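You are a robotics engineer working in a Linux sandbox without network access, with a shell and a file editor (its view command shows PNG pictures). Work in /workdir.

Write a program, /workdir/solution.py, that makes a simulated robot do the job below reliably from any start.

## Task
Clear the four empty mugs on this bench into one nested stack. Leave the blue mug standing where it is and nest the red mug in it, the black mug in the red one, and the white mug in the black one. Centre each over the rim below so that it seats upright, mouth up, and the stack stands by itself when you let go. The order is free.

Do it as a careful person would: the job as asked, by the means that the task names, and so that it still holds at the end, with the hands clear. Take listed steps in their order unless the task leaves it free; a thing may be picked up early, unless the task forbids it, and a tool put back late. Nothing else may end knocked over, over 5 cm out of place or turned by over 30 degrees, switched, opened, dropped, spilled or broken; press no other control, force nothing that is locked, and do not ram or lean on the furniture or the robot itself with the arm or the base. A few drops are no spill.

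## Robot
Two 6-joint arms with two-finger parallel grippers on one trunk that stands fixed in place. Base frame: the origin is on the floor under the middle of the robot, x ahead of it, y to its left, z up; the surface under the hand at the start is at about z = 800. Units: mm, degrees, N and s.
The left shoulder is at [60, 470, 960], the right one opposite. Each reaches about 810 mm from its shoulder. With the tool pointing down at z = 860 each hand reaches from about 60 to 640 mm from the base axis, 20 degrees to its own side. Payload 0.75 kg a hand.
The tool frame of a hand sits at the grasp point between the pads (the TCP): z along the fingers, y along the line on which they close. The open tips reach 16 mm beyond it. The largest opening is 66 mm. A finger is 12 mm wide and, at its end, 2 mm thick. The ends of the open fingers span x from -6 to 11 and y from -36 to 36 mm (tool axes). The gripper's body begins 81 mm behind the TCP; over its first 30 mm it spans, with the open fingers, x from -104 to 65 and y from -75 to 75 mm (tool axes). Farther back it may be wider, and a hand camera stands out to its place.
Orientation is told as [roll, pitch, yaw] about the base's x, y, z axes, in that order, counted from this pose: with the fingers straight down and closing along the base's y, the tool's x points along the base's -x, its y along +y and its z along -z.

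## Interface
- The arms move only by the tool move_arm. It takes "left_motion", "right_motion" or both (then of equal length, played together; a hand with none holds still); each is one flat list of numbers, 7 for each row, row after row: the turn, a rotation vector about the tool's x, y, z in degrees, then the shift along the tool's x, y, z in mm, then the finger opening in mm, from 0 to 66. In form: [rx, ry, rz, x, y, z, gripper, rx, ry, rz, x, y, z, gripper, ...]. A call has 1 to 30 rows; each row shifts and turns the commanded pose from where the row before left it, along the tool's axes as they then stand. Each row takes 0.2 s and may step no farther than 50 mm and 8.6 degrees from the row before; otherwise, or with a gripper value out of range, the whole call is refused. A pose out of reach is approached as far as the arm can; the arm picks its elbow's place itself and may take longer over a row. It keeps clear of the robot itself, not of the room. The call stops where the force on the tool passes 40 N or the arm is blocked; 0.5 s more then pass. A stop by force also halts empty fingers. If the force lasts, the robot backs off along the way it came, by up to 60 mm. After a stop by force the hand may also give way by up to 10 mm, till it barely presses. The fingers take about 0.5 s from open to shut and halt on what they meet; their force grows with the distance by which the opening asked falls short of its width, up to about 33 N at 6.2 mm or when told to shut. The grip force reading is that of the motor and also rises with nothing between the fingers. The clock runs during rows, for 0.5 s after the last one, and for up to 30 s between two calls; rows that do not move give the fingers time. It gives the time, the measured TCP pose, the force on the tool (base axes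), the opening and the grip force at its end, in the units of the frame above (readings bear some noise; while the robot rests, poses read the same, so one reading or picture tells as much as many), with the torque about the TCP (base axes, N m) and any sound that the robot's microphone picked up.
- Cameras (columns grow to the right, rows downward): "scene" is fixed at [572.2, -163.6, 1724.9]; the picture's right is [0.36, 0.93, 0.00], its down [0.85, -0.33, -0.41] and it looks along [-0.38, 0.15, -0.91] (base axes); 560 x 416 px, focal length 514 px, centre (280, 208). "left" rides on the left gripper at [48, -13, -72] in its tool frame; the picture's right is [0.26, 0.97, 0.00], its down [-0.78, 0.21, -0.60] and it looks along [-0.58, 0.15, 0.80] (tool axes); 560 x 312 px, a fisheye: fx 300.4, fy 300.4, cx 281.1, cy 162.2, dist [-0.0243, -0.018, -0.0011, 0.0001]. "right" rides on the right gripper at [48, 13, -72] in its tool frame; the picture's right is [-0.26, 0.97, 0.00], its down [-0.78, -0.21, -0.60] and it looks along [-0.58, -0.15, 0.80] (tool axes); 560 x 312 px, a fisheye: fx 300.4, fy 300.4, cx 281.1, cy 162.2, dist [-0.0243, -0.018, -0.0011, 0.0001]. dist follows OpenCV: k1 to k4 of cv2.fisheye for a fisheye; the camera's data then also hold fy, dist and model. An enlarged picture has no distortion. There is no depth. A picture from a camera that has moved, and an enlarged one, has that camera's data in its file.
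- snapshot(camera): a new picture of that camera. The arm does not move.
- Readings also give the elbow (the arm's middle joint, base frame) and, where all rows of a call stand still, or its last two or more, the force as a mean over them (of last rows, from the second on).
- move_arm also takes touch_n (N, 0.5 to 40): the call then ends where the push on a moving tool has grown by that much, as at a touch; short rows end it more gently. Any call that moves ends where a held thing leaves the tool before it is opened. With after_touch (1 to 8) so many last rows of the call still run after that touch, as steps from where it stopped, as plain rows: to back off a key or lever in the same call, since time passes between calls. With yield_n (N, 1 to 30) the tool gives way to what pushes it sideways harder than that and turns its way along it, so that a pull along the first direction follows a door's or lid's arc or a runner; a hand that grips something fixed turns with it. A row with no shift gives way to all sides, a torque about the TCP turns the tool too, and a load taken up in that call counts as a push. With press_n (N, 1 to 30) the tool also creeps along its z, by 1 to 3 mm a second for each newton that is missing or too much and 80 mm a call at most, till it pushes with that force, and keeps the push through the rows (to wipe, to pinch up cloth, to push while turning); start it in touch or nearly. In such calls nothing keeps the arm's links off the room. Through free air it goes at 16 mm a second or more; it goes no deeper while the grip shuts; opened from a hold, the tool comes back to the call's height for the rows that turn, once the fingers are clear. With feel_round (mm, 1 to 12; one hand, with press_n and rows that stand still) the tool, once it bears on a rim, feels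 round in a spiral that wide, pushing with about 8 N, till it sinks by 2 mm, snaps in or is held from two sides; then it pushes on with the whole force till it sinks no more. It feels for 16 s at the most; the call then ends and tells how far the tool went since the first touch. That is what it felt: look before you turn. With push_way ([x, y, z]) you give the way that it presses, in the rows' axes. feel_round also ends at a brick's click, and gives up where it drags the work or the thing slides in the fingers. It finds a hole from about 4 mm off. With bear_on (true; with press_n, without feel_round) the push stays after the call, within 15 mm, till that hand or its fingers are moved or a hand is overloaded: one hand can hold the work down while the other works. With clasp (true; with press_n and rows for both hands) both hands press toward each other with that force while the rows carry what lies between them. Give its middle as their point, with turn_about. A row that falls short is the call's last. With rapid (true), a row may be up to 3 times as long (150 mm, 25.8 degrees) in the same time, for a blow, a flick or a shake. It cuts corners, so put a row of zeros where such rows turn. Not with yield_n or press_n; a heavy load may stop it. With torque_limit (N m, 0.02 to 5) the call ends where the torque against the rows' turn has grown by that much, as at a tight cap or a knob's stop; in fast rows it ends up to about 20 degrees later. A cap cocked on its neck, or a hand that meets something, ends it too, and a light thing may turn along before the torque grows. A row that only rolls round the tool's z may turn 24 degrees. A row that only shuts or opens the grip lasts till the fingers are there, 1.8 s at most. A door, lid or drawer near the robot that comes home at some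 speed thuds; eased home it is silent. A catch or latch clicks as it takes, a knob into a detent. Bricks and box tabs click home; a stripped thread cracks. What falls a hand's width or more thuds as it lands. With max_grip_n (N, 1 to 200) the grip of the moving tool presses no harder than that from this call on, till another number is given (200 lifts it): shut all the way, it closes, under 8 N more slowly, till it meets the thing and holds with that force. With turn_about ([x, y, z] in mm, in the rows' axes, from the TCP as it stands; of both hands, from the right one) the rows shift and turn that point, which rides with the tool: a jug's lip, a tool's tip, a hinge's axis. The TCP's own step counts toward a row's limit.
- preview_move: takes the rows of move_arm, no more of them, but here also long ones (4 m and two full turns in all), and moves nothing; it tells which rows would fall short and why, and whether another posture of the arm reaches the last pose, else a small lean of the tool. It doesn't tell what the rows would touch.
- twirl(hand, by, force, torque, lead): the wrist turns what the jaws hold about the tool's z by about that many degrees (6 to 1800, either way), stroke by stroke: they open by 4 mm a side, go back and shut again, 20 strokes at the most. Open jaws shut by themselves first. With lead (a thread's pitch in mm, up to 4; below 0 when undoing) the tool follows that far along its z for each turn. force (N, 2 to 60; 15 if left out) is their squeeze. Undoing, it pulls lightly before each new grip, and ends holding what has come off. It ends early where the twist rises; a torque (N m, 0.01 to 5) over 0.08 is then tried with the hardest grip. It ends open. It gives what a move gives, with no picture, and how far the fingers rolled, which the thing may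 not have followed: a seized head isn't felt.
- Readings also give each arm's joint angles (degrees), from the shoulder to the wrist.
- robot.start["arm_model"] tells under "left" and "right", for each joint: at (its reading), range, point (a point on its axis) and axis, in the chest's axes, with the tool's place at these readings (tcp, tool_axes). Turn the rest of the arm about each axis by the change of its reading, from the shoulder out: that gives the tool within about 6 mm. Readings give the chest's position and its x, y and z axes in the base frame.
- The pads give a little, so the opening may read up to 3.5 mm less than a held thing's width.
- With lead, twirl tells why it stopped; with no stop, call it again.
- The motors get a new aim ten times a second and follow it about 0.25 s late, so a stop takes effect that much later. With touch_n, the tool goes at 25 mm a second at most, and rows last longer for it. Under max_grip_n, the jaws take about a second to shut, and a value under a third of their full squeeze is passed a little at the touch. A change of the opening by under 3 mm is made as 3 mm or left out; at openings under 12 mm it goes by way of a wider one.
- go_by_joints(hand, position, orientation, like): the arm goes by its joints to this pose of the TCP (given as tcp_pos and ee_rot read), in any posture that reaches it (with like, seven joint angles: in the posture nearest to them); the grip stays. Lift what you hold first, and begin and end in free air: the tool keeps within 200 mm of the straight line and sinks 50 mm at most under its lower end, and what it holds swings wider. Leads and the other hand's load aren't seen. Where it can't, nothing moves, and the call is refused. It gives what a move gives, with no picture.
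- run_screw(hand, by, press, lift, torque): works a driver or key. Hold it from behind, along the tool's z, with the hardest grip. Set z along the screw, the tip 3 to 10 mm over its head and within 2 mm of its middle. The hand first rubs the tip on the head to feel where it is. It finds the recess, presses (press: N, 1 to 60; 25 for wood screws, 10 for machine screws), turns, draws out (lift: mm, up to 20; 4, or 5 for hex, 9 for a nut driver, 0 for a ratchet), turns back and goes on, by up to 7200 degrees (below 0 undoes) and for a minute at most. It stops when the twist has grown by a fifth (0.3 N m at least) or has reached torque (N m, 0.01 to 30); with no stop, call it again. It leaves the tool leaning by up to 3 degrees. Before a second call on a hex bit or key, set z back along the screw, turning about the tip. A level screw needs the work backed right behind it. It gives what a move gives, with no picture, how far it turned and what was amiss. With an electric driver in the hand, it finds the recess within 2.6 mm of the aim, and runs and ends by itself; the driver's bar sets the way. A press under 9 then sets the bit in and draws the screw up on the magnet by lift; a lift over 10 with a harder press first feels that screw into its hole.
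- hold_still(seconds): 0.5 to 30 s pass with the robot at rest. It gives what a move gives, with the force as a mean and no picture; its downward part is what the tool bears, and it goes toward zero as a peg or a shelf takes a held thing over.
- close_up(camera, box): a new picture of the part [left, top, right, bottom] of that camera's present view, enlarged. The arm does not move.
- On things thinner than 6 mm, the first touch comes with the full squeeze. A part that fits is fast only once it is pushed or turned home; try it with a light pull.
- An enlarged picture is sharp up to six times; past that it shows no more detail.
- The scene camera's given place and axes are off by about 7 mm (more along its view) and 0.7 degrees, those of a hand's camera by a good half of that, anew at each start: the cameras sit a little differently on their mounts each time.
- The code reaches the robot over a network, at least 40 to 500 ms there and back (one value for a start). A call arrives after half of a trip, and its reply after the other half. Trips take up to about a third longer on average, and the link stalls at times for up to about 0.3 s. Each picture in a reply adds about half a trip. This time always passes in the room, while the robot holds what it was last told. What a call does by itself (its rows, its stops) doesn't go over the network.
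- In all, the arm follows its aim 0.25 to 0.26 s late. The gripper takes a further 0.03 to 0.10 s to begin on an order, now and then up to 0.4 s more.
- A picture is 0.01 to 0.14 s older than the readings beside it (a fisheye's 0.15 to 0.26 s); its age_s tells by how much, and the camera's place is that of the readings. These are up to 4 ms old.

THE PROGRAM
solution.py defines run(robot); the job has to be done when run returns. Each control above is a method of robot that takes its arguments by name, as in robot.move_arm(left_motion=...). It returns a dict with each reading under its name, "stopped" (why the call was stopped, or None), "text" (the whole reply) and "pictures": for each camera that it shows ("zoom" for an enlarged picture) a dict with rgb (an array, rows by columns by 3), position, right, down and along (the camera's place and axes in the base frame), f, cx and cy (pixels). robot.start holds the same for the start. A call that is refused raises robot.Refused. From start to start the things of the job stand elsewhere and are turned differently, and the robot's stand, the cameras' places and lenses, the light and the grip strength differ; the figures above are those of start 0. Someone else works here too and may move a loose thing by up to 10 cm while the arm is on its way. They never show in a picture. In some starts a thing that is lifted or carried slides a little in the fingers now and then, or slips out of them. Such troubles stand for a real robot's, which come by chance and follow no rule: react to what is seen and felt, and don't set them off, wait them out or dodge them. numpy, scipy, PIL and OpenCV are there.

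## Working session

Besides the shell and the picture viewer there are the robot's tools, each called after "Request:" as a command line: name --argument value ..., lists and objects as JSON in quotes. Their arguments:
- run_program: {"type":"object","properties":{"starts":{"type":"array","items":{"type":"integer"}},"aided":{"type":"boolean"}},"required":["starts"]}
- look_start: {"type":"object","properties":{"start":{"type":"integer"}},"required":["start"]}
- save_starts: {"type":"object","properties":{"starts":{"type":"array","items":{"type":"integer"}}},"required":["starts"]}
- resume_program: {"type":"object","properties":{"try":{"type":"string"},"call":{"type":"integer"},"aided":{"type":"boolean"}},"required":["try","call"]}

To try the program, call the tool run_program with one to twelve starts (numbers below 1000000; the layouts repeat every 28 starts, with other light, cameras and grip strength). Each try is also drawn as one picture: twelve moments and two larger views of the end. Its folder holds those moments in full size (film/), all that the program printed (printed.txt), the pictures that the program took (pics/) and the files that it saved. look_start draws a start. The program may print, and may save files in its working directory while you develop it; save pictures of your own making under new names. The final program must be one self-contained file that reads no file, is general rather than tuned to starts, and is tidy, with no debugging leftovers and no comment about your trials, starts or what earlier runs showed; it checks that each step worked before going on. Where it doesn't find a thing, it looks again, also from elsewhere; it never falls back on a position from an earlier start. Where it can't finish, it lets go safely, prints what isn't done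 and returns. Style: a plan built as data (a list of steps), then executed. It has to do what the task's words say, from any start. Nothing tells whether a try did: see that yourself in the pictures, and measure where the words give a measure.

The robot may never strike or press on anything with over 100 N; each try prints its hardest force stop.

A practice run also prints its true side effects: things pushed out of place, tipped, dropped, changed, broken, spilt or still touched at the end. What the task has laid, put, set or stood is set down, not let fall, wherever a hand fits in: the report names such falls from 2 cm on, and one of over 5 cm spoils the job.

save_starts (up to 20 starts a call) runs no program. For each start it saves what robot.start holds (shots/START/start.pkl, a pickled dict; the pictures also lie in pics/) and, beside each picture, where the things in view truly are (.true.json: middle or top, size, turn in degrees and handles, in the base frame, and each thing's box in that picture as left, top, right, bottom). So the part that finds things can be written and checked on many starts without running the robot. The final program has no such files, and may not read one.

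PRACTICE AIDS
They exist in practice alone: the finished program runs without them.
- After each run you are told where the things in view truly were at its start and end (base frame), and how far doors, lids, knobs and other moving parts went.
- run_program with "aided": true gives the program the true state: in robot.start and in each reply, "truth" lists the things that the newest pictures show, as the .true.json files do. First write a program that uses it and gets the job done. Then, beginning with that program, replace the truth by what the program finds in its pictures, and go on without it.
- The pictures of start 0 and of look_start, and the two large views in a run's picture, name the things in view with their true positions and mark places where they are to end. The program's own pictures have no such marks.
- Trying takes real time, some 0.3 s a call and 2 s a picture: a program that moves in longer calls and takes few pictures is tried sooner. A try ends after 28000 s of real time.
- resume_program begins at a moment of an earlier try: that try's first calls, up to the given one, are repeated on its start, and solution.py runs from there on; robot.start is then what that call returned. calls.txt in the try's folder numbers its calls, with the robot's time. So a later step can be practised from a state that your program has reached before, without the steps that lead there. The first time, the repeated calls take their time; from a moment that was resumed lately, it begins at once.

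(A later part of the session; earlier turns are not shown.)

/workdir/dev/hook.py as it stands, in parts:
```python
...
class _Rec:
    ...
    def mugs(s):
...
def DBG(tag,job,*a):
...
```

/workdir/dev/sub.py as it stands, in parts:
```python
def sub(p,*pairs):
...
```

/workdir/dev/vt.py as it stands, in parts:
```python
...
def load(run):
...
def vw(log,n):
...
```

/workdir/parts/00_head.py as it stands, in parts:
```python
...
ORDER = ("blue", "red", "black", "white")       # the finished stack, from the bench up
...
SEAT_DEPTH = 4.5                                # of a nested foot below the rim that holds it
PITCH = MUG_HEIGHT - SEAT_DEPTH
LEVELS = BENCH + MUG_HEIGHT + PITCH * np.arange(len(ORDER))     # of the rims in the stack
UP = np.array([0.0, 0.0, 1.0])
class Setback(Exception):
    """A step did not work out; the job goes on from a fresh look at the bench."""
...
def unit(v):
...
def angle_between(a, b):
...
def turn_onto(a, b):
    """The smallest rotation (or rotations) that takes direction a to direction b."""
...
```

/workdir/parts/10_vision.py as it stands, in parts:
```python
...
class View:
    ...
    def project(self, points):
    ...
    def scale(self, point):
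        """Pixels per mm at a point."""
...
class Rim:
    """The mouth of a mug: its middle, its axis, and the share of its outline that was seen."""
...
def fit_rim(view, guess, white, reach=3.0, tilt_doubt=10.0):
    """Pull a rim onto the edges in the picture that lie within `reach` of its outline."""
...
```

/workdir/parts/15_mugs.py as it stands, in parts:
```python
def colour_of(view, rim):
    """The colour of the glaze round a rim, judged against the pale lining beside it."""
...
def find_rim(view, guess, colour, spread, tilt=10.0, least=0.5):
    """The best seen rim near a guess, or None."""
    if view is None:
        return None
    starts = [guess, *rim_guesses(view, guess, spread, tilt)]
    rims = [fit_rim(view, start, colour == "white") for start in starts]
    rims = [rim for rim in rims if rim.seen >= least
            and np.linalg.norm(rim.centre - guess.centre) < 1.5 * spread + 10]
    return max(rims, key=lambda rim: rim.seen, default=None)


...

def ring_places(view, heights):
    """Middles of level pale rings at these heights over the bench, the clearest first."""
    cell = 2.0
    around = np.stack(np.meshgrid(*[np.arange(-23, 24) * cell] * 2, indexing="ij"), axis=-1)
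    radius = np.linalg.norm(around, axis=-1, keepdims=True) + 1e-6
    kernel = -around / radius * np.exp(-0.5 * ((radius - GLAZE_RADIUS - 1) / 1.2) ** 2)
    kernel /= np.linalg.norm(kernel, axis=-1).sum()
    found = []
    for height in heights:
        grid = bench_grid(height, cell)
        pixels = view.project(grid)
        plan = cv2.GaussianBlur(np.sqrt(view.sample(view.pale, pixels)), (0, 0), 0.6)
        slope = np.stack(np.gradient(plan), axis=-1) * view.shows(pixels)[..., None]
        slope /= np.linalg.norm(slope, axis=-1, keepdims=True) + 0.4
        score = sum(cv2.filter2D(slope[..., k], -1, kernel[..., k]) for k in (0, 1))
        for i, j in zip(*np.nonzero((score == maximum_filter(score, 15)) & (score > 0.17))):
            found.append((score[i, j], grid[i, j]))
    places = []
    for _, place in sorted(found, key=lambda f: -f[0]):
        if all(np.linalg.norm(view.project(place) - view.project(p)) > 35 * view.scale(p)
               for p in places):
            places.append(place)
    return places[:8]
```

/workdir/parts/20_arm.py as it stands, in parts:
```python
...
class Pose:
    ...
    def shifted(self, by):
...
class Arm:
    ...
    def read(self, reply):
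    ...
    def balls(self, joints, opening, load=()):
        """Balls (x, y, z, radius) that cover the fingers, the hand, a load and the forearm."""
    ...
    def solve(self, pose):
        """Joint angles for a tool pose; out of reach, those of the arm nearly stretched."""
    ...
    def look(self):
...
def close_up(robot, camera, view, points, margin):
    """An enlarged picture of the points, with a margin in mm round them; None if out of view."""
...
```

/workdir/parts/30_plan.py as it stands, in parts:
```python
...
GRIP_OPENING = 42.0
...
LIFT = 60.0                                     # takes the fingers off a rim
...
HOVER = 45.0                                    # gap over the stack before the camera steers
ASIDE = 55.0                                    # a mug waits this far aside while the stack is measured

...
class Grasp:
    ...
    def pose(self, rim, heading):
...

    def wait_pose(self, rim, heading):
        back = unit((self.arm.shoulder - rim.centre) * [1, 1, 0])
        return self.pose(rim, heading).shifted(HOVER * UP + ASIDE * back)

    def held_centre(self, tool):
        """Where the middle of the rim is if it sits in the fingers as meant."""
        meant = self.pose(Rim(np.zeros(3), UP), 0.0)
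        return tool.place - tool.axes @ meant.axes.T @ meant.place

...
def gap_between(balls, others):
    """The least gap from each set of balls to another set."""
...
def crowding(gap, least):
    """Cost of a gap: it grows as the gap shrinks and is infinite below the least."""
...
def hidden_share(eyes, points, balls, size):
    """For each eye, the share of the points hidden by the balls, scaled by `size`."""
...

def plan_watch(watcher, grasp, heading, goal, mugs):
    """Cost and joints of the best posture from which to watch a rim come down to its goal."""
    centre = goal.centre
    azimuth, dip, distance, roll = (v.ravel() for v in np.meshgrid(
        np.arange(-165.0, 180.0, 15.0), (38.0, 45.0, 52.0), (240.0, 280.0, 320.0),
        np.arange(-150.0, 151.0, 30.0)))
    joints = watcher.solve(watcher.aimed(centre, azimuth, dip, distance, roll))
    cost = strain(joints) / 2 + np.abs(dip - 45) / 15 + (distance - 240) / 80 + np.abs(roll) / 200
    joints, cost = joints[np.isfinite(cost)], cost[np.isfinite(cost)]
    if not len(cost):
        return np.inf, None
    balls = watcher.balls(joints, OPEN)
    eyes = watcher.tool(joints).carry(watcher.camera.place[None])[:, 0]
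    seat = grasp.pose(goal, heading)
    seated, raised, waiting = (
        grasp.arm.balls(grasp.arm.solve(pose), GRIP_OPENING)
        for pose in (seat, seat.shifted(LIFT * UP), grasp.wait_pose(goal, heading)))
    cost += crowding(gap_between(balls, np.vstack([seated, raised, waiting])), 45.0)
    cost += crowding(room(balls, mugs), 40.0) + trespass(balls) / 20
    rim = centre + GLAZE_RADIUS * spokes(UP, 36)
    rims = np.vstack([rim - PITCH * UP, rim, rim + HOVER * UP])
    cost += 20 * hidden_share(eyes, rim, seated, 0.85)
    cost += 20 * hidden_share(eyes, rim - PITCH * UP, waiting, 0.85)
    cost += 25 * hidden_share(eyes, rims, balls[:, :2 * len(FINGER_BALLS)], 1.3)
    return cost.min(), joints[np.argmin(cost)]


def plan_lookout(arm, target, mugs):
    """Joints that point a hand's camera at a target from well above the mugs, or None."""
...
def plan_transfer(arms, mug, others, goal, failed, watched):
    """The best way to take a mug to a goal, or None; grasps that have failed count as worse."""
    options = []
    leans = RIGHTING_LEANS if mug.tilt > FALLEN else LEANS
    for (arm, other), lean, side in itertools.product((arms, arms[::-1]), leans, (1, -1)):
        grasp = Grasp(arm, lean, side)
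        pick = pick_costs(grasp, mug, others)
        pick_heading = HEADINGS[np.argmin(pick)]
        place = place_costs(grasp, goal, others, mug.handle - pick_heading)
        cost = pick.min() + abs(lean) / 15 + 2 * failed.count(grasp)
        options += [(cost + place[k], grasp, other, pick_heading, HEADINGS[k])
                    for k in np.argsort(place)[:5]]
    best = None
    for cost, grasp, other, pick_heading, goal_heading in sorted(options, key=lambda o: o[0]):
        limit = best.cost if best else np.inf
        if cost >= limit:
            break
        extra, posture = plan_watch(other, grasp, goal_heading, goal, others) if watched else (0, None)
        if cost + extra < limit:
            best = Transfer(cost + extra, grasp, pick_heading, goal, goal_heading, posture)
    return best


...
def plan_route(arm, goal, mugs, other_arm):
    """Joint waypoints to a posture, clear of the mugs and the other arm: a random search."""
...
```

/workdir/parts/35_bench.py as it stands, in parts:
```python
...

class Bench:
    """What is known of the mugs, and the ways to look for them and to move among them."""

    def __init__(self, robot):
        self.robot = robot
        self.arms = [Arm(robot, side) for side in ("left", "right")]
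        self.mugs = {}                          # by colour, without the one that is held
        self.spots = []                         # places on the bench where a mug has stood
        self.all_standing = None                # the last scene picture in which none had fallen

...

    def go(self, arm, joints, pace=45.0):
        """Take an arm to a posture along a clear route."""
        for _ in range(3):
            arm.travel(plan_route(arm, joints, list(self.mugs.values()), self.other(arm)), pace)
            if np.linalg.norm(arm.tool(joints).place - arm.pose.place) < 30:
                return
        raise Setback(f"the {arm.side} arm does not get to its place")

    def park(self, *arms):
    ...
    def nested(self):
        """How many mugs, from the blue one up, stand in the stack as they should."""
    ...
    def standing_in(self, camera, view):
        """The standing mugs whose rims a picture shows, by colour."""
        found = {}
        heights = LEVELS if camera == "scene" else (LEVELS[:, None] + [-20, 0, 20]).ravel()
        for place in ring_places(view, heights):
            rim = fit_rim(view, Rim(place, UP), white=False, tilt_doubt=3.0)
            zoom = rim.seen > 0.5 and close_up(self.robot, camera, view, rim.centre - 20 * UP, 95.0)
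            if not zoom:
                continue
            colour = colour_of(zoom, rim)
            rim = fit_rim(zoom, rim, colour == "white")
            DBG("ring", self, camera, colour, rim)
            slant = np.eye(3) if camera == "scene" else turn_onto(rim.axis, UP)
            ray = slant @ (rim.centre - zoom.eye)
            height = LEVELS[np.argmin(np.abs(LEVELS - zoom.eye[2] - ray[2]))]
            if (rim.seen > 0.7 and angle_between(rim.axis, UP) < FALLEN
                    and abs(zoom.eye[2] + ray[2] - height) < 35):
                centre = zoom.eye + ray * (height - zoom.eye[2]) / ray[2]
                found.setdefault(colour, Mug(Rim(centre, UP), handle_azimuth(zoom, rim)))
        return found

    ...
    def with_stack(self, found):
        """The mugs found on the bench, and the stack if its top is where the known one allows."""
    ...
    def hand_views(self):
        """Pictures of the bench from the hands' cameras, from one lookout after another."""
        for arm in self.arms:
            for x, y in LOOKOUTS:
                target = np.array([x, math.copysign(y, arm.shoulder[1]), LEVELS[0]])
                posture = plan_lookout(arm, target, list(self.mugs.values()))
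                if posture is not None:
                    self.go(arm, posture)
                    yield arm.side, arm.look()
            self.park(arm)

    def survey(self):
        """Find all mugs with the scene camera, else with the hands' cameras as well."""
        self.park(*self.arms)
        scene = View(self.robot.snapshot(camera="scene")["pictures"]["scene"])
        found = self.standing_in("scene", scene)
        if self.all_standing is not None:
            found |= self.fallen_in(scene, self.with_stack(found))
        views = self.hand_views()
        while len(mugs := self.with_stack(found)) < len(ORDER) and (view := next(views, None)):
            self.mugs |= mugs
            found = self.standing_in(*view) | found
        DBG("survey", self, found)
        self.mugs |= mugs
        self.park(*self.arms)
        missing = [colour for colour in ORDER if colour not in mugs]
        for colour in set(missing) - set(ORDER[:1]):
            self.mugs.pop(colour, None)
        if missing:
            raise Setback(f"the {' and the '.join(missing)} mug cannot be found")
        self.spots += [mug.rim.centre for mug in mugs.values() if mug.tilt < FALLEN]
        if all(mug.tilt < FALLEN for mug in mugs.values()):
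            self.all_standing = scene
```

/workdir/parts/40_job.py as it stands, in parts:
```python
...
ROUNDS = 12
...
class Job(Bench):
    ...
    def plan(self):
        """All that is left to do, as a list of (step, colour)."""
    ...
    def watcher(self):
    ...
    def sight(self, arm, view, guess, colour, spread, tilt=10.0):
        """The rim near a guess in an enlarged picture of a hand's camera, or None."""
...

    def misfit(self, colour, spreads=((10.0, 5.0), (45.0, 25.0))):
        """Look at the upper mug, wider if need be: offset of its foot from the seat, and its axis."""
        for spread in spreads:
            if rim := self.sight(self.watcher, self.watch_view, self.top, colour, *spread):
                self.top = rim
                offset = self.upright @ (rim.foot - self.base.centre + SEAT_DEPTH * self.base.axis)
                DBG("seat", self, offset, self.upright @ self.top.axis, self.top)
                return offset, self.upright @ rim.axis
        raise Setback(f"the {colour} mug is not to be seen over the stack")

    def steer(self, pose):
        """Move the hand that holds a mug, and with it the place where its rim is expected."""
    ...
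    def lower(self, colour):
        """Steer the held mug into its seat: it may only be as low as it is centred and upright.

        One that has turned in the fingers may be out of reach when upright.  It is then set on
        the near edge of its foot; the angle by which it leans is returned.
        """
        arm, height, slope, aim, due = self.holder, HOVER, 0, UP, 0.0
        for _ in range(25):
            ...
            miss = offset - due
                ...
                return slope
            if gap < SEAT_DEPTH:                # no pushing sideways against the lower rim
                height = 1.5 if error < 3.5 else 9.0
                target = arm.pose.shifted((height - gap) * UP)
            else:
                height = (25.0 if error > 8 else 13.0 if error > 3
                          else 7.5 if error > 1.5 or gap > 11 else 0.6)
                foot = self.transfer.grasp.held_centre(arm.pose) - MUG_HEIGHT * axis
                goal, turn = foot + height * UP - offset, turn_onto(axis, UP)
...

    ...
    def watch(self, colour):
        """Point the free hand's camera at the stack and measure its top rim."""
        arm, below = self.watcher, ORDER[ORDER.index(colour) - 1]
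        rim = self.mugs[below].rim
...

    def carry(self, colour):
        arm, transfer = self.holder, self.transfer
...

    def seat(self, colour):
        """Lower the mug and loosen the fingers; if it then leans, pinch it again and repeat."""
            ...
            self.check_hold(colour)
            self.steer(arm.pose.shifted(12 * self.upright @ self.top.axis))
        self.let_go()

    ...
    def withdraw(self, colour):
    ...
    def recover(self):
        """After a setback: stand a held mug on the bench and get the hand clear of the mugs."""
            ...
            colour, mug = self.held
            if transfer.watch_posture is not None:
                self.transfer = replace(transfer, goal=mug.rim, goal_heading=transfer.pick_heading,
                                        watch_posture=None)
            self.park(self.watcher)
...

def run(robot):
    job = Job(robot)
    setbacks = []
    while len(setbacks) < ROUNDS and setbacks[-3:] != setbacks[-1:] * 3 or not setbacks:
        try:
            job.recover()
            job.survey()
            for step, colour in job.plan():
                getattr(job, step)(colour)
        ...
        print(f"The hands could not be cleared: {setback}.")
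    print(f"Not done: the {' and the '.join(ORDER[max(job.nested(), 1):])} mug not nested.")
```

View /tmp/m.png

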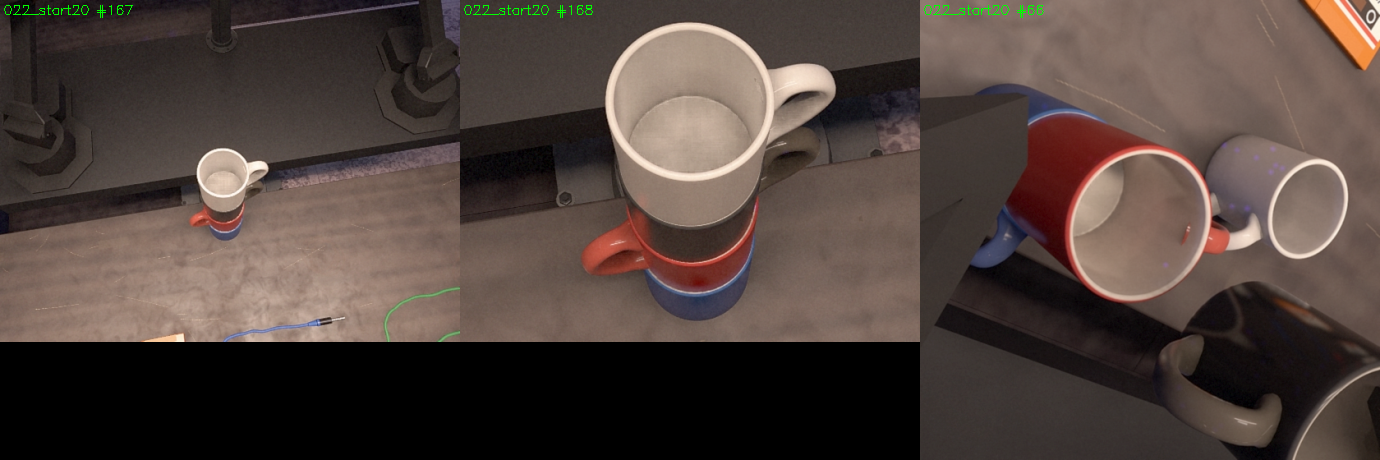

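```bash
cd /workdir; cat > /tmp/t.py <<'E'
exec(open('/workdir/dev/vt.py').read())
log=load('runs/022_start20');v=vw(log,167);z=vw(log,168)
for h in LEVELS:
    ps=ring_places(v,[h])
    for p in ps[:3]:
        r=fit_rim(v,Rim(p,UP),False,tilt_doubt=3.0);r2=fit_rim(v,Rim(p,UP),True,tilt_doubt=3.0)
        print(h,p,r.centre,r.seen,r2.centre,r2.seen, fit_rim(z,r,True).seen,fit_rim(z,r2,True).seen)
print(ring_places(v,LEVELS))
E
python /tmp/t.py; grep -v "approach\|poised\|step\|rest" runs/022_start15/dbg.txt | cut -c1-190 | head -70
```

```text
895.0 [266. -68. 895.] [ 316.62  -78.53 1079.66] 0.5972222222222222 [ 307.87  -77.48 1057.32] 0.6875 0.5625 0.5763888888888888
895.0 [180.  10. 895.] [193.44   8.08 924.56] 0.11805555555555555 [185.78   8.02 904.17] 0.05555555555555555 0.04861111111111111 0.034722222222222224
895.0 [266. 442. 895.] [262.94 443.27 898.65] 0.18055555555555555 [ 309.06  368.63 1005.34] 0.1875 0.0 0.0
985.5 [292.  -74.  985.5] [ 317.35  -78.39 1083.23] 0.7152777777777778 [ 308.06  -77.44 1057.8 ] 0.7083333333333334 0.5694444444444444 0.5486111111111112
985.5 [332.  -80.  985.5] [330.12 -79.76 979.69] 0.4722222222222222 [321.49 -78.41 946.49] 0.5694444444444444 0.4444444444444444 0.4583333333333333
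985.5 [234.   -8.  985.5] [ 263.53  -22.64 1050.34] 0.2916666666666667 [229.72  -7.79 979.81] 0.20833333333333334 0.1736111111111111 0.09027777777777778
1076.0 [ 316.  -78. 1076.] [ 317.34  -78.38 1083.22] 0.7152777777777778 [ 308.    -77.42 1057.54] 0.7013888888888888 0.5694444444444444 0.5486111111111112
1076.0 [ 332.   98. 1076.] [ 338.35   89.99 1102.66] 0.2013888888888889 [ 344.41   88.5  1110.91] 0.2013888888888889 0.0 0.0
1076.0 [ 272.  -80. 1076.] [ 327.67  -78.54 1203.13] 0.9722222222222222 [ 319.65  -77.51 1183.66] 0.9791666666666666 0.9305555555555556 0.9305555555555556
1166.5 [ 314.   -76.  1166.5] [ 327.67  -78.54 1203.14] 0.9722222222222222 [ 319.64  -77.51 1183.65] 0.9791666666666666 0.9305555555555556 0.9305555555555556
1166.5 [ 208.   294.  1166.5] [ 244.82  252.08 1233.79] 0.4791666666666667 [ 228.2   271.98 1202.68] 0.22916666666666666 0.0 0.0
1166.5 [ 206.  -358.  1166.5] [ 240.91 -334.96 1226.56] 0.4444444444444444 [ 223.19 -348.42 1196.06] 0.18055555555555555 0.0 0.0
[array([ 316.,  -78., 1076.]), array([180.,  10., 895.]), array([ 208. ,  294. , 1166.5]), array([332. , -80. , 985.5]), array([ 206. , -358. , 1166.5]), array([ 332.,   98., 1076.]), array([514. , -40. , 985.5]), array([266., 442., 895.])]
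  7   8.3 survey red [459 140 895] h146 t0 blue [380 -10 895] h246 t0 black [526 -13 895] h262 t0 white [ 430 -203  895] h2 t0  T:(455 132 894 t0) (376 -14 894 t0) (520 -18 894 t0) (424 -208
  7   8.3 choose left 25.0 1 -70.0 -30.0 goal [380.3  -9.9 985.5] cost6.4
 16  30.7 down 0.994332915402338 tcp [489.9 143.1 879.1] w41.9 F[-16.  10.   0.]
 17  32.8 shut tcp [491.2 142.9 879.4] w6.4 F[-5.  3.  3.]
 19  36.0 lifted tcp [491.8 143.7 915.7] w6.4 F[ 20. -12.  -4.]
 20  41.6 carried err [-1.6 -0.3 -6. ] tcp [ 370.9   64.9 1012.5] w6.4 F[-10.  18. -11.]
 26  51.4 watch seen0.91 0.96 [372.  -16.3 897.9] [372.  -16.2 897.7] [ 0.5 -0.2] [ 0.5 -0.1]
 28  54.9 seat off [ 3.   1.3 44.7] tilt [0.4 1.3] seen0.78 tcp [ 404.9   20.7 1017.4] w6.1 F[-15.  20. -12.]  T:(379 -14 1031 t2)
 29  54.9 seat off [ 3.3  0.6 45.2] tilt [0.4 1.6] seen0.78 tcp [ 404.9   20.7 1017.4] w6.1 F[-15.  20. -12.]  T:(380 -14 1031 t2)
 31  58.7 seat off [-0.5 -0.2 14.3] tilt [-0.   0.1] seen0.77 tcp [400.9  17.3 988. ] w6.1 F[ 4. -4.  5.]  T:(376 -17 1000 t1)
 33  60.4 seat off [-0.6 -0.2  7.4] tilt [ 0.2 -0.1] seen0.77 tcp [401.   17.1 981.2] w6.1 F[ 3. -6.  6.]  T:(376 -17 993 t1)
 35  62.0 seat off [1.7 0.2 0.9] tilt [-0.3  0. ] seen0.77 tcp [402.6  18.1 974.8] w6.1 F[ 3. -5.  6.]  T:(378 -15 987 t1) (377 -14 895 t0)
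 36  64.9 opened 0 tcp [402.5  18.  974.6] w16.3 F[-5.  7. -3.]
 37  64.9 seat off [ 2.1  0.2 -0.6] tilt [-3.8  1.9] seen0.74 tcp [402.5  18.  974.6] w16.3 F[-5.  7. -3.]  T:(375 -14 984 t5) (376 -14 894 t0)
 40  68.5 seat off [ 1.  -6.  15.9] tilt [-0.6  4.9] seen0.78 tcp [399.6  19.9 987.1] w4.2 F[  0.   1. -13.]  T:(376 -16 1002 t5) (375 -18 894 t0)
 42  70.3 seat off [-1.  -0.6 26.6] tilt [ 0.1 -0.1] seen0.77 tcp [ 399.    18.4 1002. ] w4.2 F[-13.  23. -12.]  T:(376 -16 1013 t1)
 44  72.6 seat off [0.  0.6 4.9] tilt [ 0.3 -0.2] seen0.78 tcp [400.2  19.1 980.1] w4.2 F[ 1. -3.  3.]  T:(377 -15 991 t1)
 46  74.2 seat off [-0.8 -1.4  0.8] tilt [-0.2  0.1] seen0.78 tcp [398.9  17.7 975.7] w4.2 F[ 15. -24.   2.]  T:(376 -17 987 t1) (375 -17 895 t0)
 47  77.1 opened 0 tcp [398.7  17.8 975.9] w16.3 F[ 1. -0. -1.]
 48  77.1 seat off [-0.2 -2.1 -0.1] tilt [-1.6 -1.3] seen0.78 tcp [398.7  17.8 975.9] w16.3 F[ 1. -0. -1.]  T:(376 -18 985 t3) (375 -17 894 t0)
 51  80.7 seat off [-0.6 -3.6 11.6] tilt [-0.8  0.6] seen0.77 tcp [397.8  16.6 986.4] w4.2 F[ -2.   4. -14.]  T:(376 -18 997 t2) (376 -17 894 t0)
 53  82.1 seat off [-1.3 -1.7 14.8] tilt [-0.1  0.3] seen0.77 tcp [398.4  18.  989.9] w4.2 F[-12.  19.  -9.]  T:(376 -16 1001 t1)
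 55  83.7 seat off [-0.7 -0.   5.9] tilt [ 0.2 -0.3] seen0.78 tcp [399.5  18.7 981.3] w4.2 F[ 3. -5.  5.]  T:(377 -15 992 t1)
 57  85.3 seat off [-1.1  0.1  3. ] tilt [0.  0.4] seen0.78 tcp [398.6  19.1 977.6] w4.2 F[ 16. -26.   2.]  T:(376 -15 989 t1)
 58  87.4 opened 0 tcp [399.9  20.3 982.7] w16.3 F[  9. -17.   2.]
 59  87.4 seat off [ 0.3 -2.1 -0.2] tilt [-1.9 -0.3] seen0.78 tcp [399.9  20.3 982.7] w16.3 F[  9. -17.   2.]  T:(376 -18 985 t3)
 62  92.4 seat off [ 0.3 -2.4 -0.2] tilt [-1.9 -0.1] seen0.98 tcp [ 400.4   21.5 1051.3] w30.4 F[-15.  23. -13.] 
 71 105.8 survey red [376 -13 986] h198 t1 black [526 -13 895] h262 t0 white [ 430 -203  895] h2 t0 
 71 105.8 choose left 45.0 1 -50.0 -40.0 goal [ 374.4  -13.  1076. ] cost11.1
 80 124.4 down 0.806066992017513 tcp [552.3  -2.9 883.4] w41.9 F[ 6. -5.  6.]
 81 126.1 shut tcp [552.5  -3.  882.6] w8.3 F[ 9. -8.  8.]
 83 129.3 lifted tcp [551.6  -3.8 919.8] w8.3 F[ 21. -20.  -5.]
 84 135.1 carried err [-2.6  1.7  9.6] tcp [ 370.2   56.9 1122.6] w8.3 F[ 12. -17.   6.]
 90 144.6 watch seen1.00 0.99 [368.5 -16.2 990.7] [368.6 -16.1 990.7] [-1.6 -0.9] [-1.5 -0.9]
 92 148.2 seat off [  8.9 -12.1  30.1] tilt [-5.1  4.4] seen0.77 tcp [ 404.4    5.5 1096.3] w7.4 F[-13.  19. -14.]  T:(376 -25 1107 t7)
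 93 148.2 seat off [  9.3 -12.7  30.5] tilt [-5.1  4.6] seen0.81 tcp [ 404.4    5.5 1096.3] w7.4 F[-13.  19. -14.] 
 95 151.3 seat off [-0.1  0.5 24. ] tilt [0.1 0. ] seen0.79 tcp [ 403.6   12.1 1090.7] w7.4 F[-14.  20. -14.]  T:(371 -15 1100 t0)
 97 153.5 seat off [ 0.8 -1.2  7.3] tilt [-0.2  0.2] seen0.78 tcp [ 403.5   10.7 1073.8] w7.4 F[ 14. -18.   6.]  T:(372 -17 1083 t0)
 99 155.0 seat off [0.6 0.2 8.1] tilt [-0.2  0.1] seen0.78 tcp [ 403.5   12.1 1074.8] w7.4 F[ 6. -8. -6.]  T:(372 -15 1084 t0)
101 156.6 seat off [-0.4 -2.3  2. ] tilt [-0.   0.6] seen0.78 tcp [ 402.5   10.4 1068.7] w7.4 F[-2.  3.  3.]  T:(376 -18 895 t0) (371 -17 1078 t1)
102 159.3 opened 0 tcp [ 402.6   10.5 1068.8] w16.3 F[-4.  7. -4.]
103 159.3 seat off [-0.9 -1.5  1.8] tilt [-0.2  0.3] seen0.78 tcp [ 402.6   10.5 1068.8] w16.3 F[-4.  7. -4.]  T:(376 -17 894 t0) (370 -17 1077 t0)
106 164.2 seat off [-0.8 -1.6  2. ] tilt [-0.2  0.4] seen0.98 tcp [ 403.    11.1 1132.9] w30.1 F[-13.  21. -16.] 
114 177.4 survey black [ 374  -13 1076] h280 t0 white [ 430 -203  895] h2 t0 
114 177.4 choose right 45.0 1 110.0 70.0 goal [ 373.5  -12.9 1166.5] cost9.3
122 195.4 down 1.0564211227626275 tcp [ 394.4 -214.3  892.9] w41.9 F[4. 1. 6.]
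123 197.1 shut tcp [ 394.1 -214.5  892.5] w8.3 F[1. 0. 6.]
124 198.8 lifted tcp [ 392.7 -217.4  920.8] w7.0 F[ -2.   1. -13.]
125 202.6 SETBACK the right arm was stopped (stopped in row 7 (right hand): the held thing left the tool; the commanded pose is now the measured one) tcp [ 368.7 -213.  1032.9] w0.0 F[-4.  0
133 212.7 survey black [ 374  -13 1076] h280 t0 white [ 355 -201  895] h12 t0  T:(349 -205 894 t0)
133 212.7 choose right 45.0 -1 -30.0 40.0 goal [ 373.5  -12.9 1166.5] cost9.3
141 228.6 down 1.9553944685874949 tcp [ 339.3 -247.   884.7] w41.9 F[0. 3. 5.]
142 230.3 shut tcp [ 339.6 -247.   884.3] w8.6 F[-2. -1.  5.]
143 232.2 lifted tcp [ 339.1 -246.3  917.5] w5.8 F[  0.  -1. -14.]
144 239.6 carried err [-1.1  2.5 -6.4] tcp [ 369.7  -77.9 1197.1] w5.8 F[11. 18. 10.]
150 250.1 watch seen0.83 0.75 [ 366.7  -15.5 1066.2] [ 366.7  -15.4 1066.2] [-0.1 -1.3] [-0.1 -1.3]
152 253.6 seat off [24.6 23.3 43.6] tilt [-11.4  -7. ] seen0.86 tcp [ 402.8  -35.1 1202.6] w5.1 F[-13. -18. -19.]  T:(386 -2 1211 t13)
153 253.6 seat off [24.8 23.6 43.9] tilt [-11.3  -7.2] seen0.83 tcp [ 402.8  -35.1 1202.6] w5.1 F[-13. -18. -19.]  T:(386 -2 1212 t13)
155 257.7 seat off [ 0.1  0.9 26.5] tilt [-2.5 -2.4] seen0.83 tcp [ 391.8  -50.8 1187.4] w5.1 F[-13. -17. -18.]  T:(369 -21 1193 t3)
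157 260.0 seat off [0.5 0.2 8.6] tilt [-0.8 -0.7] seen0.83 tcp [ 394.1  -49.2 1170.1] w5.1 F[2. 6. 7.]  T:(369 -21 1175 t0)
159 261.9 seat off [1.4 0.3 2. ] tilt [-0.1 -0.5] seen0.82 tcp [ 396.1  -48.4 1163.2] w5.1 F[2. 2. 7.]  T:(371 -17 1077 t1) (370 -20 1168 t1)
160 264.1 opened 0 tcp [ 396.1  -48.4 1162.8] w16.0 F[ 9. 11. 11.]
161 264.1 seat off [0.6 0.3 2.4] tilt [-0.1 -0.7] seen0.83 tcp [ 396.1  -48.4 1162.8] w16.0 F[ 9. 11. 11.]  T:(370 -21 1169 t1)
164 268.9 seat off [0.5 0.4 2.3] tilt [-0.  -0.7] seen0.99 tcp [ 393.7  -46.2 1225.2] w30.1 F[ 1. -1. -6.] 
172 282.6 survey white [ 374  -17 1166] h66 t0 
```

```bash
cd /workdir; cat dev/sub.py; cat > /tmp/e.py <<'E'
exec(open('/workdir/dev/sub.py').read())
sub('parts/15_mugs.py',
('''    rims = [rim for rim in rims if rim.seen >= least
            and np.linalg.norm(rim.centre - guess.centre) < 1.5 * spread + 10]
''','''    rims = [rim for rim in rims if rim.seen >= least
            and np.linalg.norm(rim.centre - guess.centre) < 1.5 * spread + 10
            and angle_between(rim.axis, guess.axis) < tilt + 20]
'''),
('''def ring_places(view, heights):
    """Middles of level pale rings at these heights over the bench, the clearest first."""''',
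'''def level_rims(view, heights):
    """Level pale rings at about these heights over the bench, the best seen first."""'''),
(('''    places = []
    for _, place in sorted''','''    return places[:8]
'''),'''    fits = [fit_rim(view, Rim(place, UP), white=False, tilt_doubt=3.0)
            for _, place in sorted(found, key=lambda f: -f[0])[:8 * len(heights)]]
    rims = []
    for rim in sorted(fits, key=lambda fit: -fit.seen):
        pixel, apart = view.project(rim.centre), 35 * view.scale(rim.centre)
        if rim.seen > 0.5 and all(np.linalg.norm(view.project(other.centre) - pixel) > apart
                                  for other in rims):
            rims.append(rim)
'''))
E
python /tmp/e.py; sed -n '/^def level_rims/,/^def edge_field/p' parts/15_mugs.py
```

```text
def sub(p,*pairs):
    p='/workdir/'+p;s=open(p).read()
    for a,b in pairs:
        if isinstance(a,tuple): a=s[s.index(a[0]):s.index(a[1],s.index(a[0])) if a[1] else len(s)]
        assert a in s,(p,a)
        s=s.replace(a,b)
    open(p,'w').write(s)
def level_rims(view, heights):
    """Level pale rings at about these heights over the bench, the best seen first."""
    cell = 2.0
    around = np.stack(np.meshgrid(*[np.arange(-23, 24) * cell] * 2, indexing="ij"), axis=-1)
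    radius = np.linalg.norm(around, axis=-1, keepdims=True) + 1e-6
    kernel = -around / radius * np.exp(-0.5 * ((radius - GLAZE_RADIUS - 1) / 1.2) ** 2)
    kernel /= np.linalg.norm(kernel, axis=-1).sum()
    found = []
    for height in heights:
        grid = bench_grid(height, cell)
        pixels = view.project(grid)
        plan = cv2.GaussianBlur(np.sqrt(view.sample(view.pale, pixels)), (0, 0), 0.6)
        slope = np.stack(np.gradient(plan), axis=-1) * view.shows(pixels)[..., None]
        slope /= np.linalg.norm(slope, axis=-1, keepdims=True) + 0.4
        score = sum(cv2.filter2D(slope[..., k], -1, kernel[..., k]) for k in (0, 1))
        for i, j in zip(*np.nonzero((score == maximum_filter(score, 15)) & (score > 0.17))):
            found.append((score[i, j], grid[i, j]))
    fits = [fit_rim(view, Rim(place, UP), white=False, tilt_doubt=3.0)
            for _, place in sorted(found, key=lambda f: -f[0])[:8 * len(heights)]]
    rims = []
    for rim in sorted(fits, key=lambda fit: -fit.seen):
        pixel, apart = view.project(rim.centre), 35 * view.scale(rim.centre)
        if rim.seen > 0.5 and all(np.linalg.norm(view.project(other.centre) - pixel) > apart
                                  for other in rims):
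            rims.append(rim)
    return places[:8]
```

```bash
cd /workdir; cat > /tmp/e.py <<'E'
exec(open('/workdir/dev/sub.py').read())
sub('parts/15_mugs.py',('    return places[:8]\n','    return rims\n'))
sub('parts/35_bench.py',
('''        self.spots = []  ''','''        self.glimpsed = []                      # mugs seen in a survey that is not yet complete
        self.spots = []  '''),
('''    def go(self, arm, joints, pace=45.0):''','''    def obstacles(self):
        return [*self.mugs.values(), *self.glimpsed]

    def go(self, arm, joints, pace=45.0):'''),
('plan_route(arm, joints, list(self.mugs.values()), ','plan_route(arm, joints, self.obstacles(), '),
('plan_lookout(arm, target, list(self.mugs.values()))','plan_lookout(arm, target, self.obstacles())'),
(('''        for place in ring_places(view, heights):''','''            colour = colour_of(zoom, rim)'''),
'''        for rim in level_rims(view, heights):
            zoom = close_up(self.robot, camera, view, rim.centre - 20 * UP, 95.0)
            if zoom is None:
                continue
'''),
(('''        views = self.hand_views()''','''        self.spots += '''),
'''        views = self.hand_views()
        while len(mugs := self.with_stack(found)) < len(ORDER):
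            self.glimpsed += found.values()
            view = next(views, None)
            if view is None:
                raise Setback(f"not found: {listed(c for c in ORDER if c not in mugs)}")
            found = self.standing_in(*view) | {c: mug for c, mug in found.items() if c in mugs}
        DBG("survey", self, found)
        self.mugs, self.glimpsed = mugs, []
        self.park(*self.arms)
'''),
('''class Bench:''','''def listed(colours):
    return ", ".join(f"the {colour} mug" for colour in colours)


class Bench:'''))
sub('parts/30_plan.py',
('ASIDE = 55.0                                    # a mug waits this far aside while the stack is measured',
 'ASIDE = 100.0                                   # a mug waits there while the stack is measured'),
(('    def wait_pose','    def held_centre'),'''    def aside(self, rim):
        return ASIDE * unit((self.arm.shoulder - rim.centre) * [1, 1, 0])

    def wait_pose(self, rim, heading):
        return self.pose(rim, heading).shifted(HOVER * UP + self.aside(rim))

'''),
('def plan_watch(watcher, grasp, heading, goal, mugs):','def plan_watch(watcher, grasp, load, heading, goal, mugs):'),
(('    seated, raised, waiting = (','    cost += crowding(gap_between(balls, np.vstack'),
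'''    seated, raised, waiting = (
        grasp.arm.balls(grasp.arm.solve(pose), GRIP_OPENING, held) for pose, held in (
            (seat, ()), (seat.shifted(LIFT * UP), ()), (grasp.wait_pose(goal, heading), load)))
'''),
('hidden_share(eyes, rim - PITCH * UP, waiting, 0.85)','hidden_share(eyes, rim - PITCH * UP, waiting, 1.2)'),
('''        extra, posture = plan_watch(other, grasp, goal_heading, goal, others) if watched else (0, None)
''','''        extra, posture = 0.0, None
        if watched:
            load = grasp.load(mug.handle - pick_heading)
            extra, posture = plan_watch(other, grasp, load, goal_heading, goal, others)
'''))
sub('parts/40_job.py',
('''    def misfit(self, colour''','''    def gauge(self, colour, guess):
        """Measure the rim that is to take a mug, while that waits aside."""
        below = ORDER[ORDER.index(colour) - 1]
        seen = self.sight(self.watcher, self.watch_view, guess, below, 50.0)
        self.base = seen and self.sight(self.watcher, self.watch_view, seen, below, 10.0, 2.0)
        if self.base is None:
            raise Setback("the stack is not where it was")
        DBG("watch", self, seen)

    def misfit(self, colour'''),
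(('''        arm, height, slope, aim, due =''','''            if gap < SEAT_DEPTH:'''),
'''        arm, slope, aim, due, pushes = self.holder, 0, UP, 0.0, 0
        for _ in range(25):
            offset, axis = self.misfit(colour)
            miss = offset - due
            gap, error = miss[2], np.linalg.norm(miss[:2]) + 0.7 * angle_between(axis, aim)
            if error < 3.0 and gap < 3.4 + 2 * pushes:      # a gap that will not close is none
                return slope
'''),
('''                height = 1.5 if error < 3.5 else 9.0
                target = arm.pose.shifted((height - gap) * UP)
''','''                target = arm.pose.shifted(((1.5 if error < 3.0 else 9.0) - gap) * UP)
'''),
('''                foot = self.transfer.grasp.held_centre(arm.pose) - MUG''','''                pushes = pushes + 1 if height < 1 else 0
                foot = self.transfer.grasp.held_centre(arm.pose) - MUG'''),
(('''        arm, below = self.watcher, ORDER''','''    def carry(self'''),
'''        rim = self.mugs[ORDER[ORDER.index(colour) - 1]].rim
        self.go(self.watcher, self.transfer.watch_posture)
        self.robot.hold_still(seconds=0.5)
        self.watch_view = self.watcher.look()
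        self.gauge(colour, rim)
        self.upright = turn_onto(self.base.axis, rim.axis)

'''),
('''            self.steer(arm.pose.shifted(12 * self.upright @ self.top.axis))
''','''            self.steer(arm.pose.shifted(25 * self.upright @ self.top.axis))
            away = grasp.aside(transfer.goal) + (HOVER - 25) * UP
            self.steer(arm.pose.shifted(away))
            self.gauge(colour, self.base)
            self.steer(arm.pose.shifted(-away))
'''),
('''            if transfer.watch_posture is not None:
                self.transfer''','''            if transfer.watch_posture is not None:
                self.withdraw(colour)
                self.transfer'''),
(('''    setbacks = []''','''    try:
        job.recover()
        job.park'''),'''    for _ in range(ROUNDS):
        try:
            job.recover()
            job.survey()
            for step, colour in job.plan():
                getattr(job, step)(colour)
            if job.nested() == len(ORDER):
                print("The four mugs stand in one stack.")
                return
        except (Setback, robot.Refused) as setback:
            print(f"Setback: {setback}.")
            DBG("SETBACK", job, setback)
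'''),
(('''    print(f"Not done''',None),'''    print(f"Not done, or not seen to be: {listed(ORDER[min(job.nested(), 3):])} in the stack.")
'''))
E
python /tmp/e.py; sh dev/build.sh; cat dev/plantest.py; time python dev/plantest.py up 0 28
```

```text
exec(open('/workdir/dev/t8.py').read().split('for s in map')[0])
from multiprocessing import Pool
def sim(job):
    o='';folds=[]
    for step,c in job.plan():
        if not step.startswith('choose'): continue
        getattr(job,step)(c);t=job.transfer;g=t.grasp;a=g.arm;m=job.mugs[c]
        o+=' | %s%s%d%+d c%.0f f%d/%d'%('' if step=='choose_nesting' else 'SHIFT%s '%t.goal.centre[:2].astype(int),g.arm.side[0],g.lean,g.side,t.cost,a.solve(g.pose(m.rim,t.pick_heading))[2],a.solve(g.pose(t.goal,t.goal_heading))[2])
        job.out=o;a.opening=42;job.go(a,a.solve(g.look_pose(m.rim,t.pick_heading)))
        put(a,g.pose(m.rim,t.pick_heading).shifted((CARRY+max(LEVELS[0]-m.rim.centre[2],0))*UP));job.mugs.pop(c);a.opening=0;a.load=g.load(m.handle-t.pick_heading);a.width=5
        job.carry(c)
        if t.watch_posture is not None: job.go(job.watcher,t.watch_posture)
        a.load=();a.opening=30;put(a,g.pose(t.goal,t.goal_heading).shifted(LIFT*UP));job.mugs[c]=t.moved(m);job.park(*job.arms)
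        if FALL: break
    return o
def one(s):
    global job,GAP,LOW
    st=pickle.load(open(f'/workdir/shots/{s%28}/start.pkl','rb'));job=Job(Fake(st));job.out=''
    T=truth_rims(json.load(open(f'/workdir/shots/{s%28}/pics/000_scene.true.json'))['things'])
    t0=time.time();GAP=[];LOW=[];job.park(*job.arms)
    job.mugs={c:Mug(Rim(t[0],UP),t[1]) for c,t in zip(C,T)};job.spots=[m.rim.centre for m in job.mugs.values()];pre=''
    if FALL:
        rng=np.random.default_rng(s);k=rng.integers(1,4)
        for i in range(1,k): job.mugs[ORDER[i]]=Mug(Rim(job.mugs['blue'].rim.centre+i*PITCH*UP,UP),rng.uniform(0,360))
        while True:
            m=Mug.resting(job.mugs[ORDER[k]].middle+rng.normal(0,55,3),rng.uniform(0,360),RESTS[rng.integers(1,4)])
            if 260<m.middle[0]<540 and min(np.linalg.norm((m.middle-o.middle)[:2]) for c,o in job.mugs.items() if c!=ORDER[k])>105: break
        job.mugs[ORDER[k]]=m;pre='%s %s t%d az%d'%(ORDER[k],m.middle[:2].astype(int),m.tilt,azimuth_of(m.rim.axis))
    try: o=sim(job)
    except Setback as e: o=job.out+' !!!'+str(e)
    return '%d %s%s gap%s %.0fs'%(s,pre,o,np.min(GAP,0).round().astype(int),time.time()-t0)
FALL=sys.argv[1]=='fall'
with Pool(2) as P: print('\n'.join(P.map(one,range(int(sys.argv[2]),int(sys.argv[3])),1)))
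0  | l35+1 c7 f85/68 | r25-1 c7 f79/86 | r35-1 c7 f117/76 gap[32 75] 25s
1  | l15+1 c6 f96/69 | l35-1 c7 f77/77 | r45-1 c10 f120/65 gap[32 77] 23s
2  | l15+1 c6 f118/72 | r35-1 c10 f57/66 | SHIFT[500 -40] r25-1 c3 f103/65 | l45+1 c14 f50/71 gap[24 78] 30s
3  | l35+1 c7 f97/70 | l45+1 c9 f65/67 | r35-1 c8 f112/74 gap[35 85] 30s
4  | l15+1 c5 f113/93 | l35+1 c8 f67/96 | SHIFT[ 360 -100] r15-1 c1 f100/98 | l45-1 c10 f54/88 gap[32 78] 29s
5  | l15+1 c6 f96/74 | l35+1 c8 f60/81 | r45-1 c9 f95/69 gap[32 77] 28s
6  | r25-1 c7 f72/103 | r25-1 c7 f70/92 | r35-1 c7 f118/85 gap[32 84] 18s
7  | l15+1 c6 f129/82 | l25+1 c7 f76/78 | SHIFT[460   0] r45-1 c5 f91/74 | l45+1 c11 f58/80 gap[23 78] 24s
8  | l35+1 c8 f123/70 | l45+1 c8 f107/68 | r45-1 c8 f114/75 gap[19 85] 21s
9  | l35+1 c7 f100/76 | r25-1 c6 f77/91 | r35-1 c7 f121/81 gap[32 85] 31s
10  | l15+1 c6 f107/103 | l25+1 c6 f73/94 | SHIFT[440   0] r25-1 c3 f94/69 | l45-1 c9 f65/97 gap[32 78] 27s
11  | l35+1 c7 f105/67 | l45-1 c9 f89/65 | r45+1 c9 f107/66 gap[35 80] 17s
12  | l25+1 c7 f95/66 | r25-1 c7 f70/86 | r45+1 c8 f119/87 gap[32 61] 25s
13  | l25+1 c6 f93/76 | l35+1 c7 f72/73 | r45-1 c8 f121/81 gap[32 59] 30s
14  | l25+1 c6 f112/71 | r15-1 c6 f73/81 | r35-1 c7 f111/81 gap[32 76] 34s
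15  | l25+1 c6 f84/69 | r35-1 c11 f60/74 | r45+1 c9 f108/66 gap[32 80] 24s
16  | SHIFT[340  80] l15-1 c2 f101/98 | r25+1 c7 f64/96 | r35-1 c9 f59/94 | r35-1 c8 f127/76 gap[22 54] 16s
17  | l35+1 c7 f96/69 | l45+1 c8 f87/65 | r35+1 c8 f113/82 gap[35 65] 24s
18  | l35+1 c7 f110/75 | l45+1 c8 f76/72 | r45-1 c8 f105/77 gap[35 85] 31s
19  | l25+1 c6 f115/76 | l35+1 c8 f69/72 | r45+1 c8 f97/79 gap[30 79] 29s
20  | l35+1 c7 f100/74 | r15-1 c6 f79/78 | r35-1 c7 f107/78 gap[32 78] 31s
21  | l35+1 c7 f98/69 | l45+1 c9 f67/67 | r45-1 c8 f107/78 gap[34 35] 20s
22  | l25+1 c6 f96/74 | r25-1 c7 f82/80 | r45-1 c8 f107/82 gap[32 79] 26s
23  | l25+1 c6 f127/76 | r25-1 c7 f65/75 | r45-1 c8 f97/77 gap[32 79] 27s
24  | l25+1 c6 f113/69 | l45-1 c8 f96/77 | r45-1 c8 f101/82 gap[32 80] 22s
25  | l25+1 c6 f106/70 | l45+1 c9 f63/78 | r45-1 c8 f103/74 gap[32 57] 23s
26  | r15+1 c6 f70/101 | r25-1 c7 f70/96 | r35-1 c7 f116/86 gap[32 83] 30s
27  | l15+1 c6 f133/86 | r45-1 c8 f77/74 | SHIFT[ 360 -140] r15+1 c1 f113/103 | l45-1 c11 f52/82 gap[27 79] 25s
real	6m18.601s
user	11m10.995s
sys	1m6.084s
```

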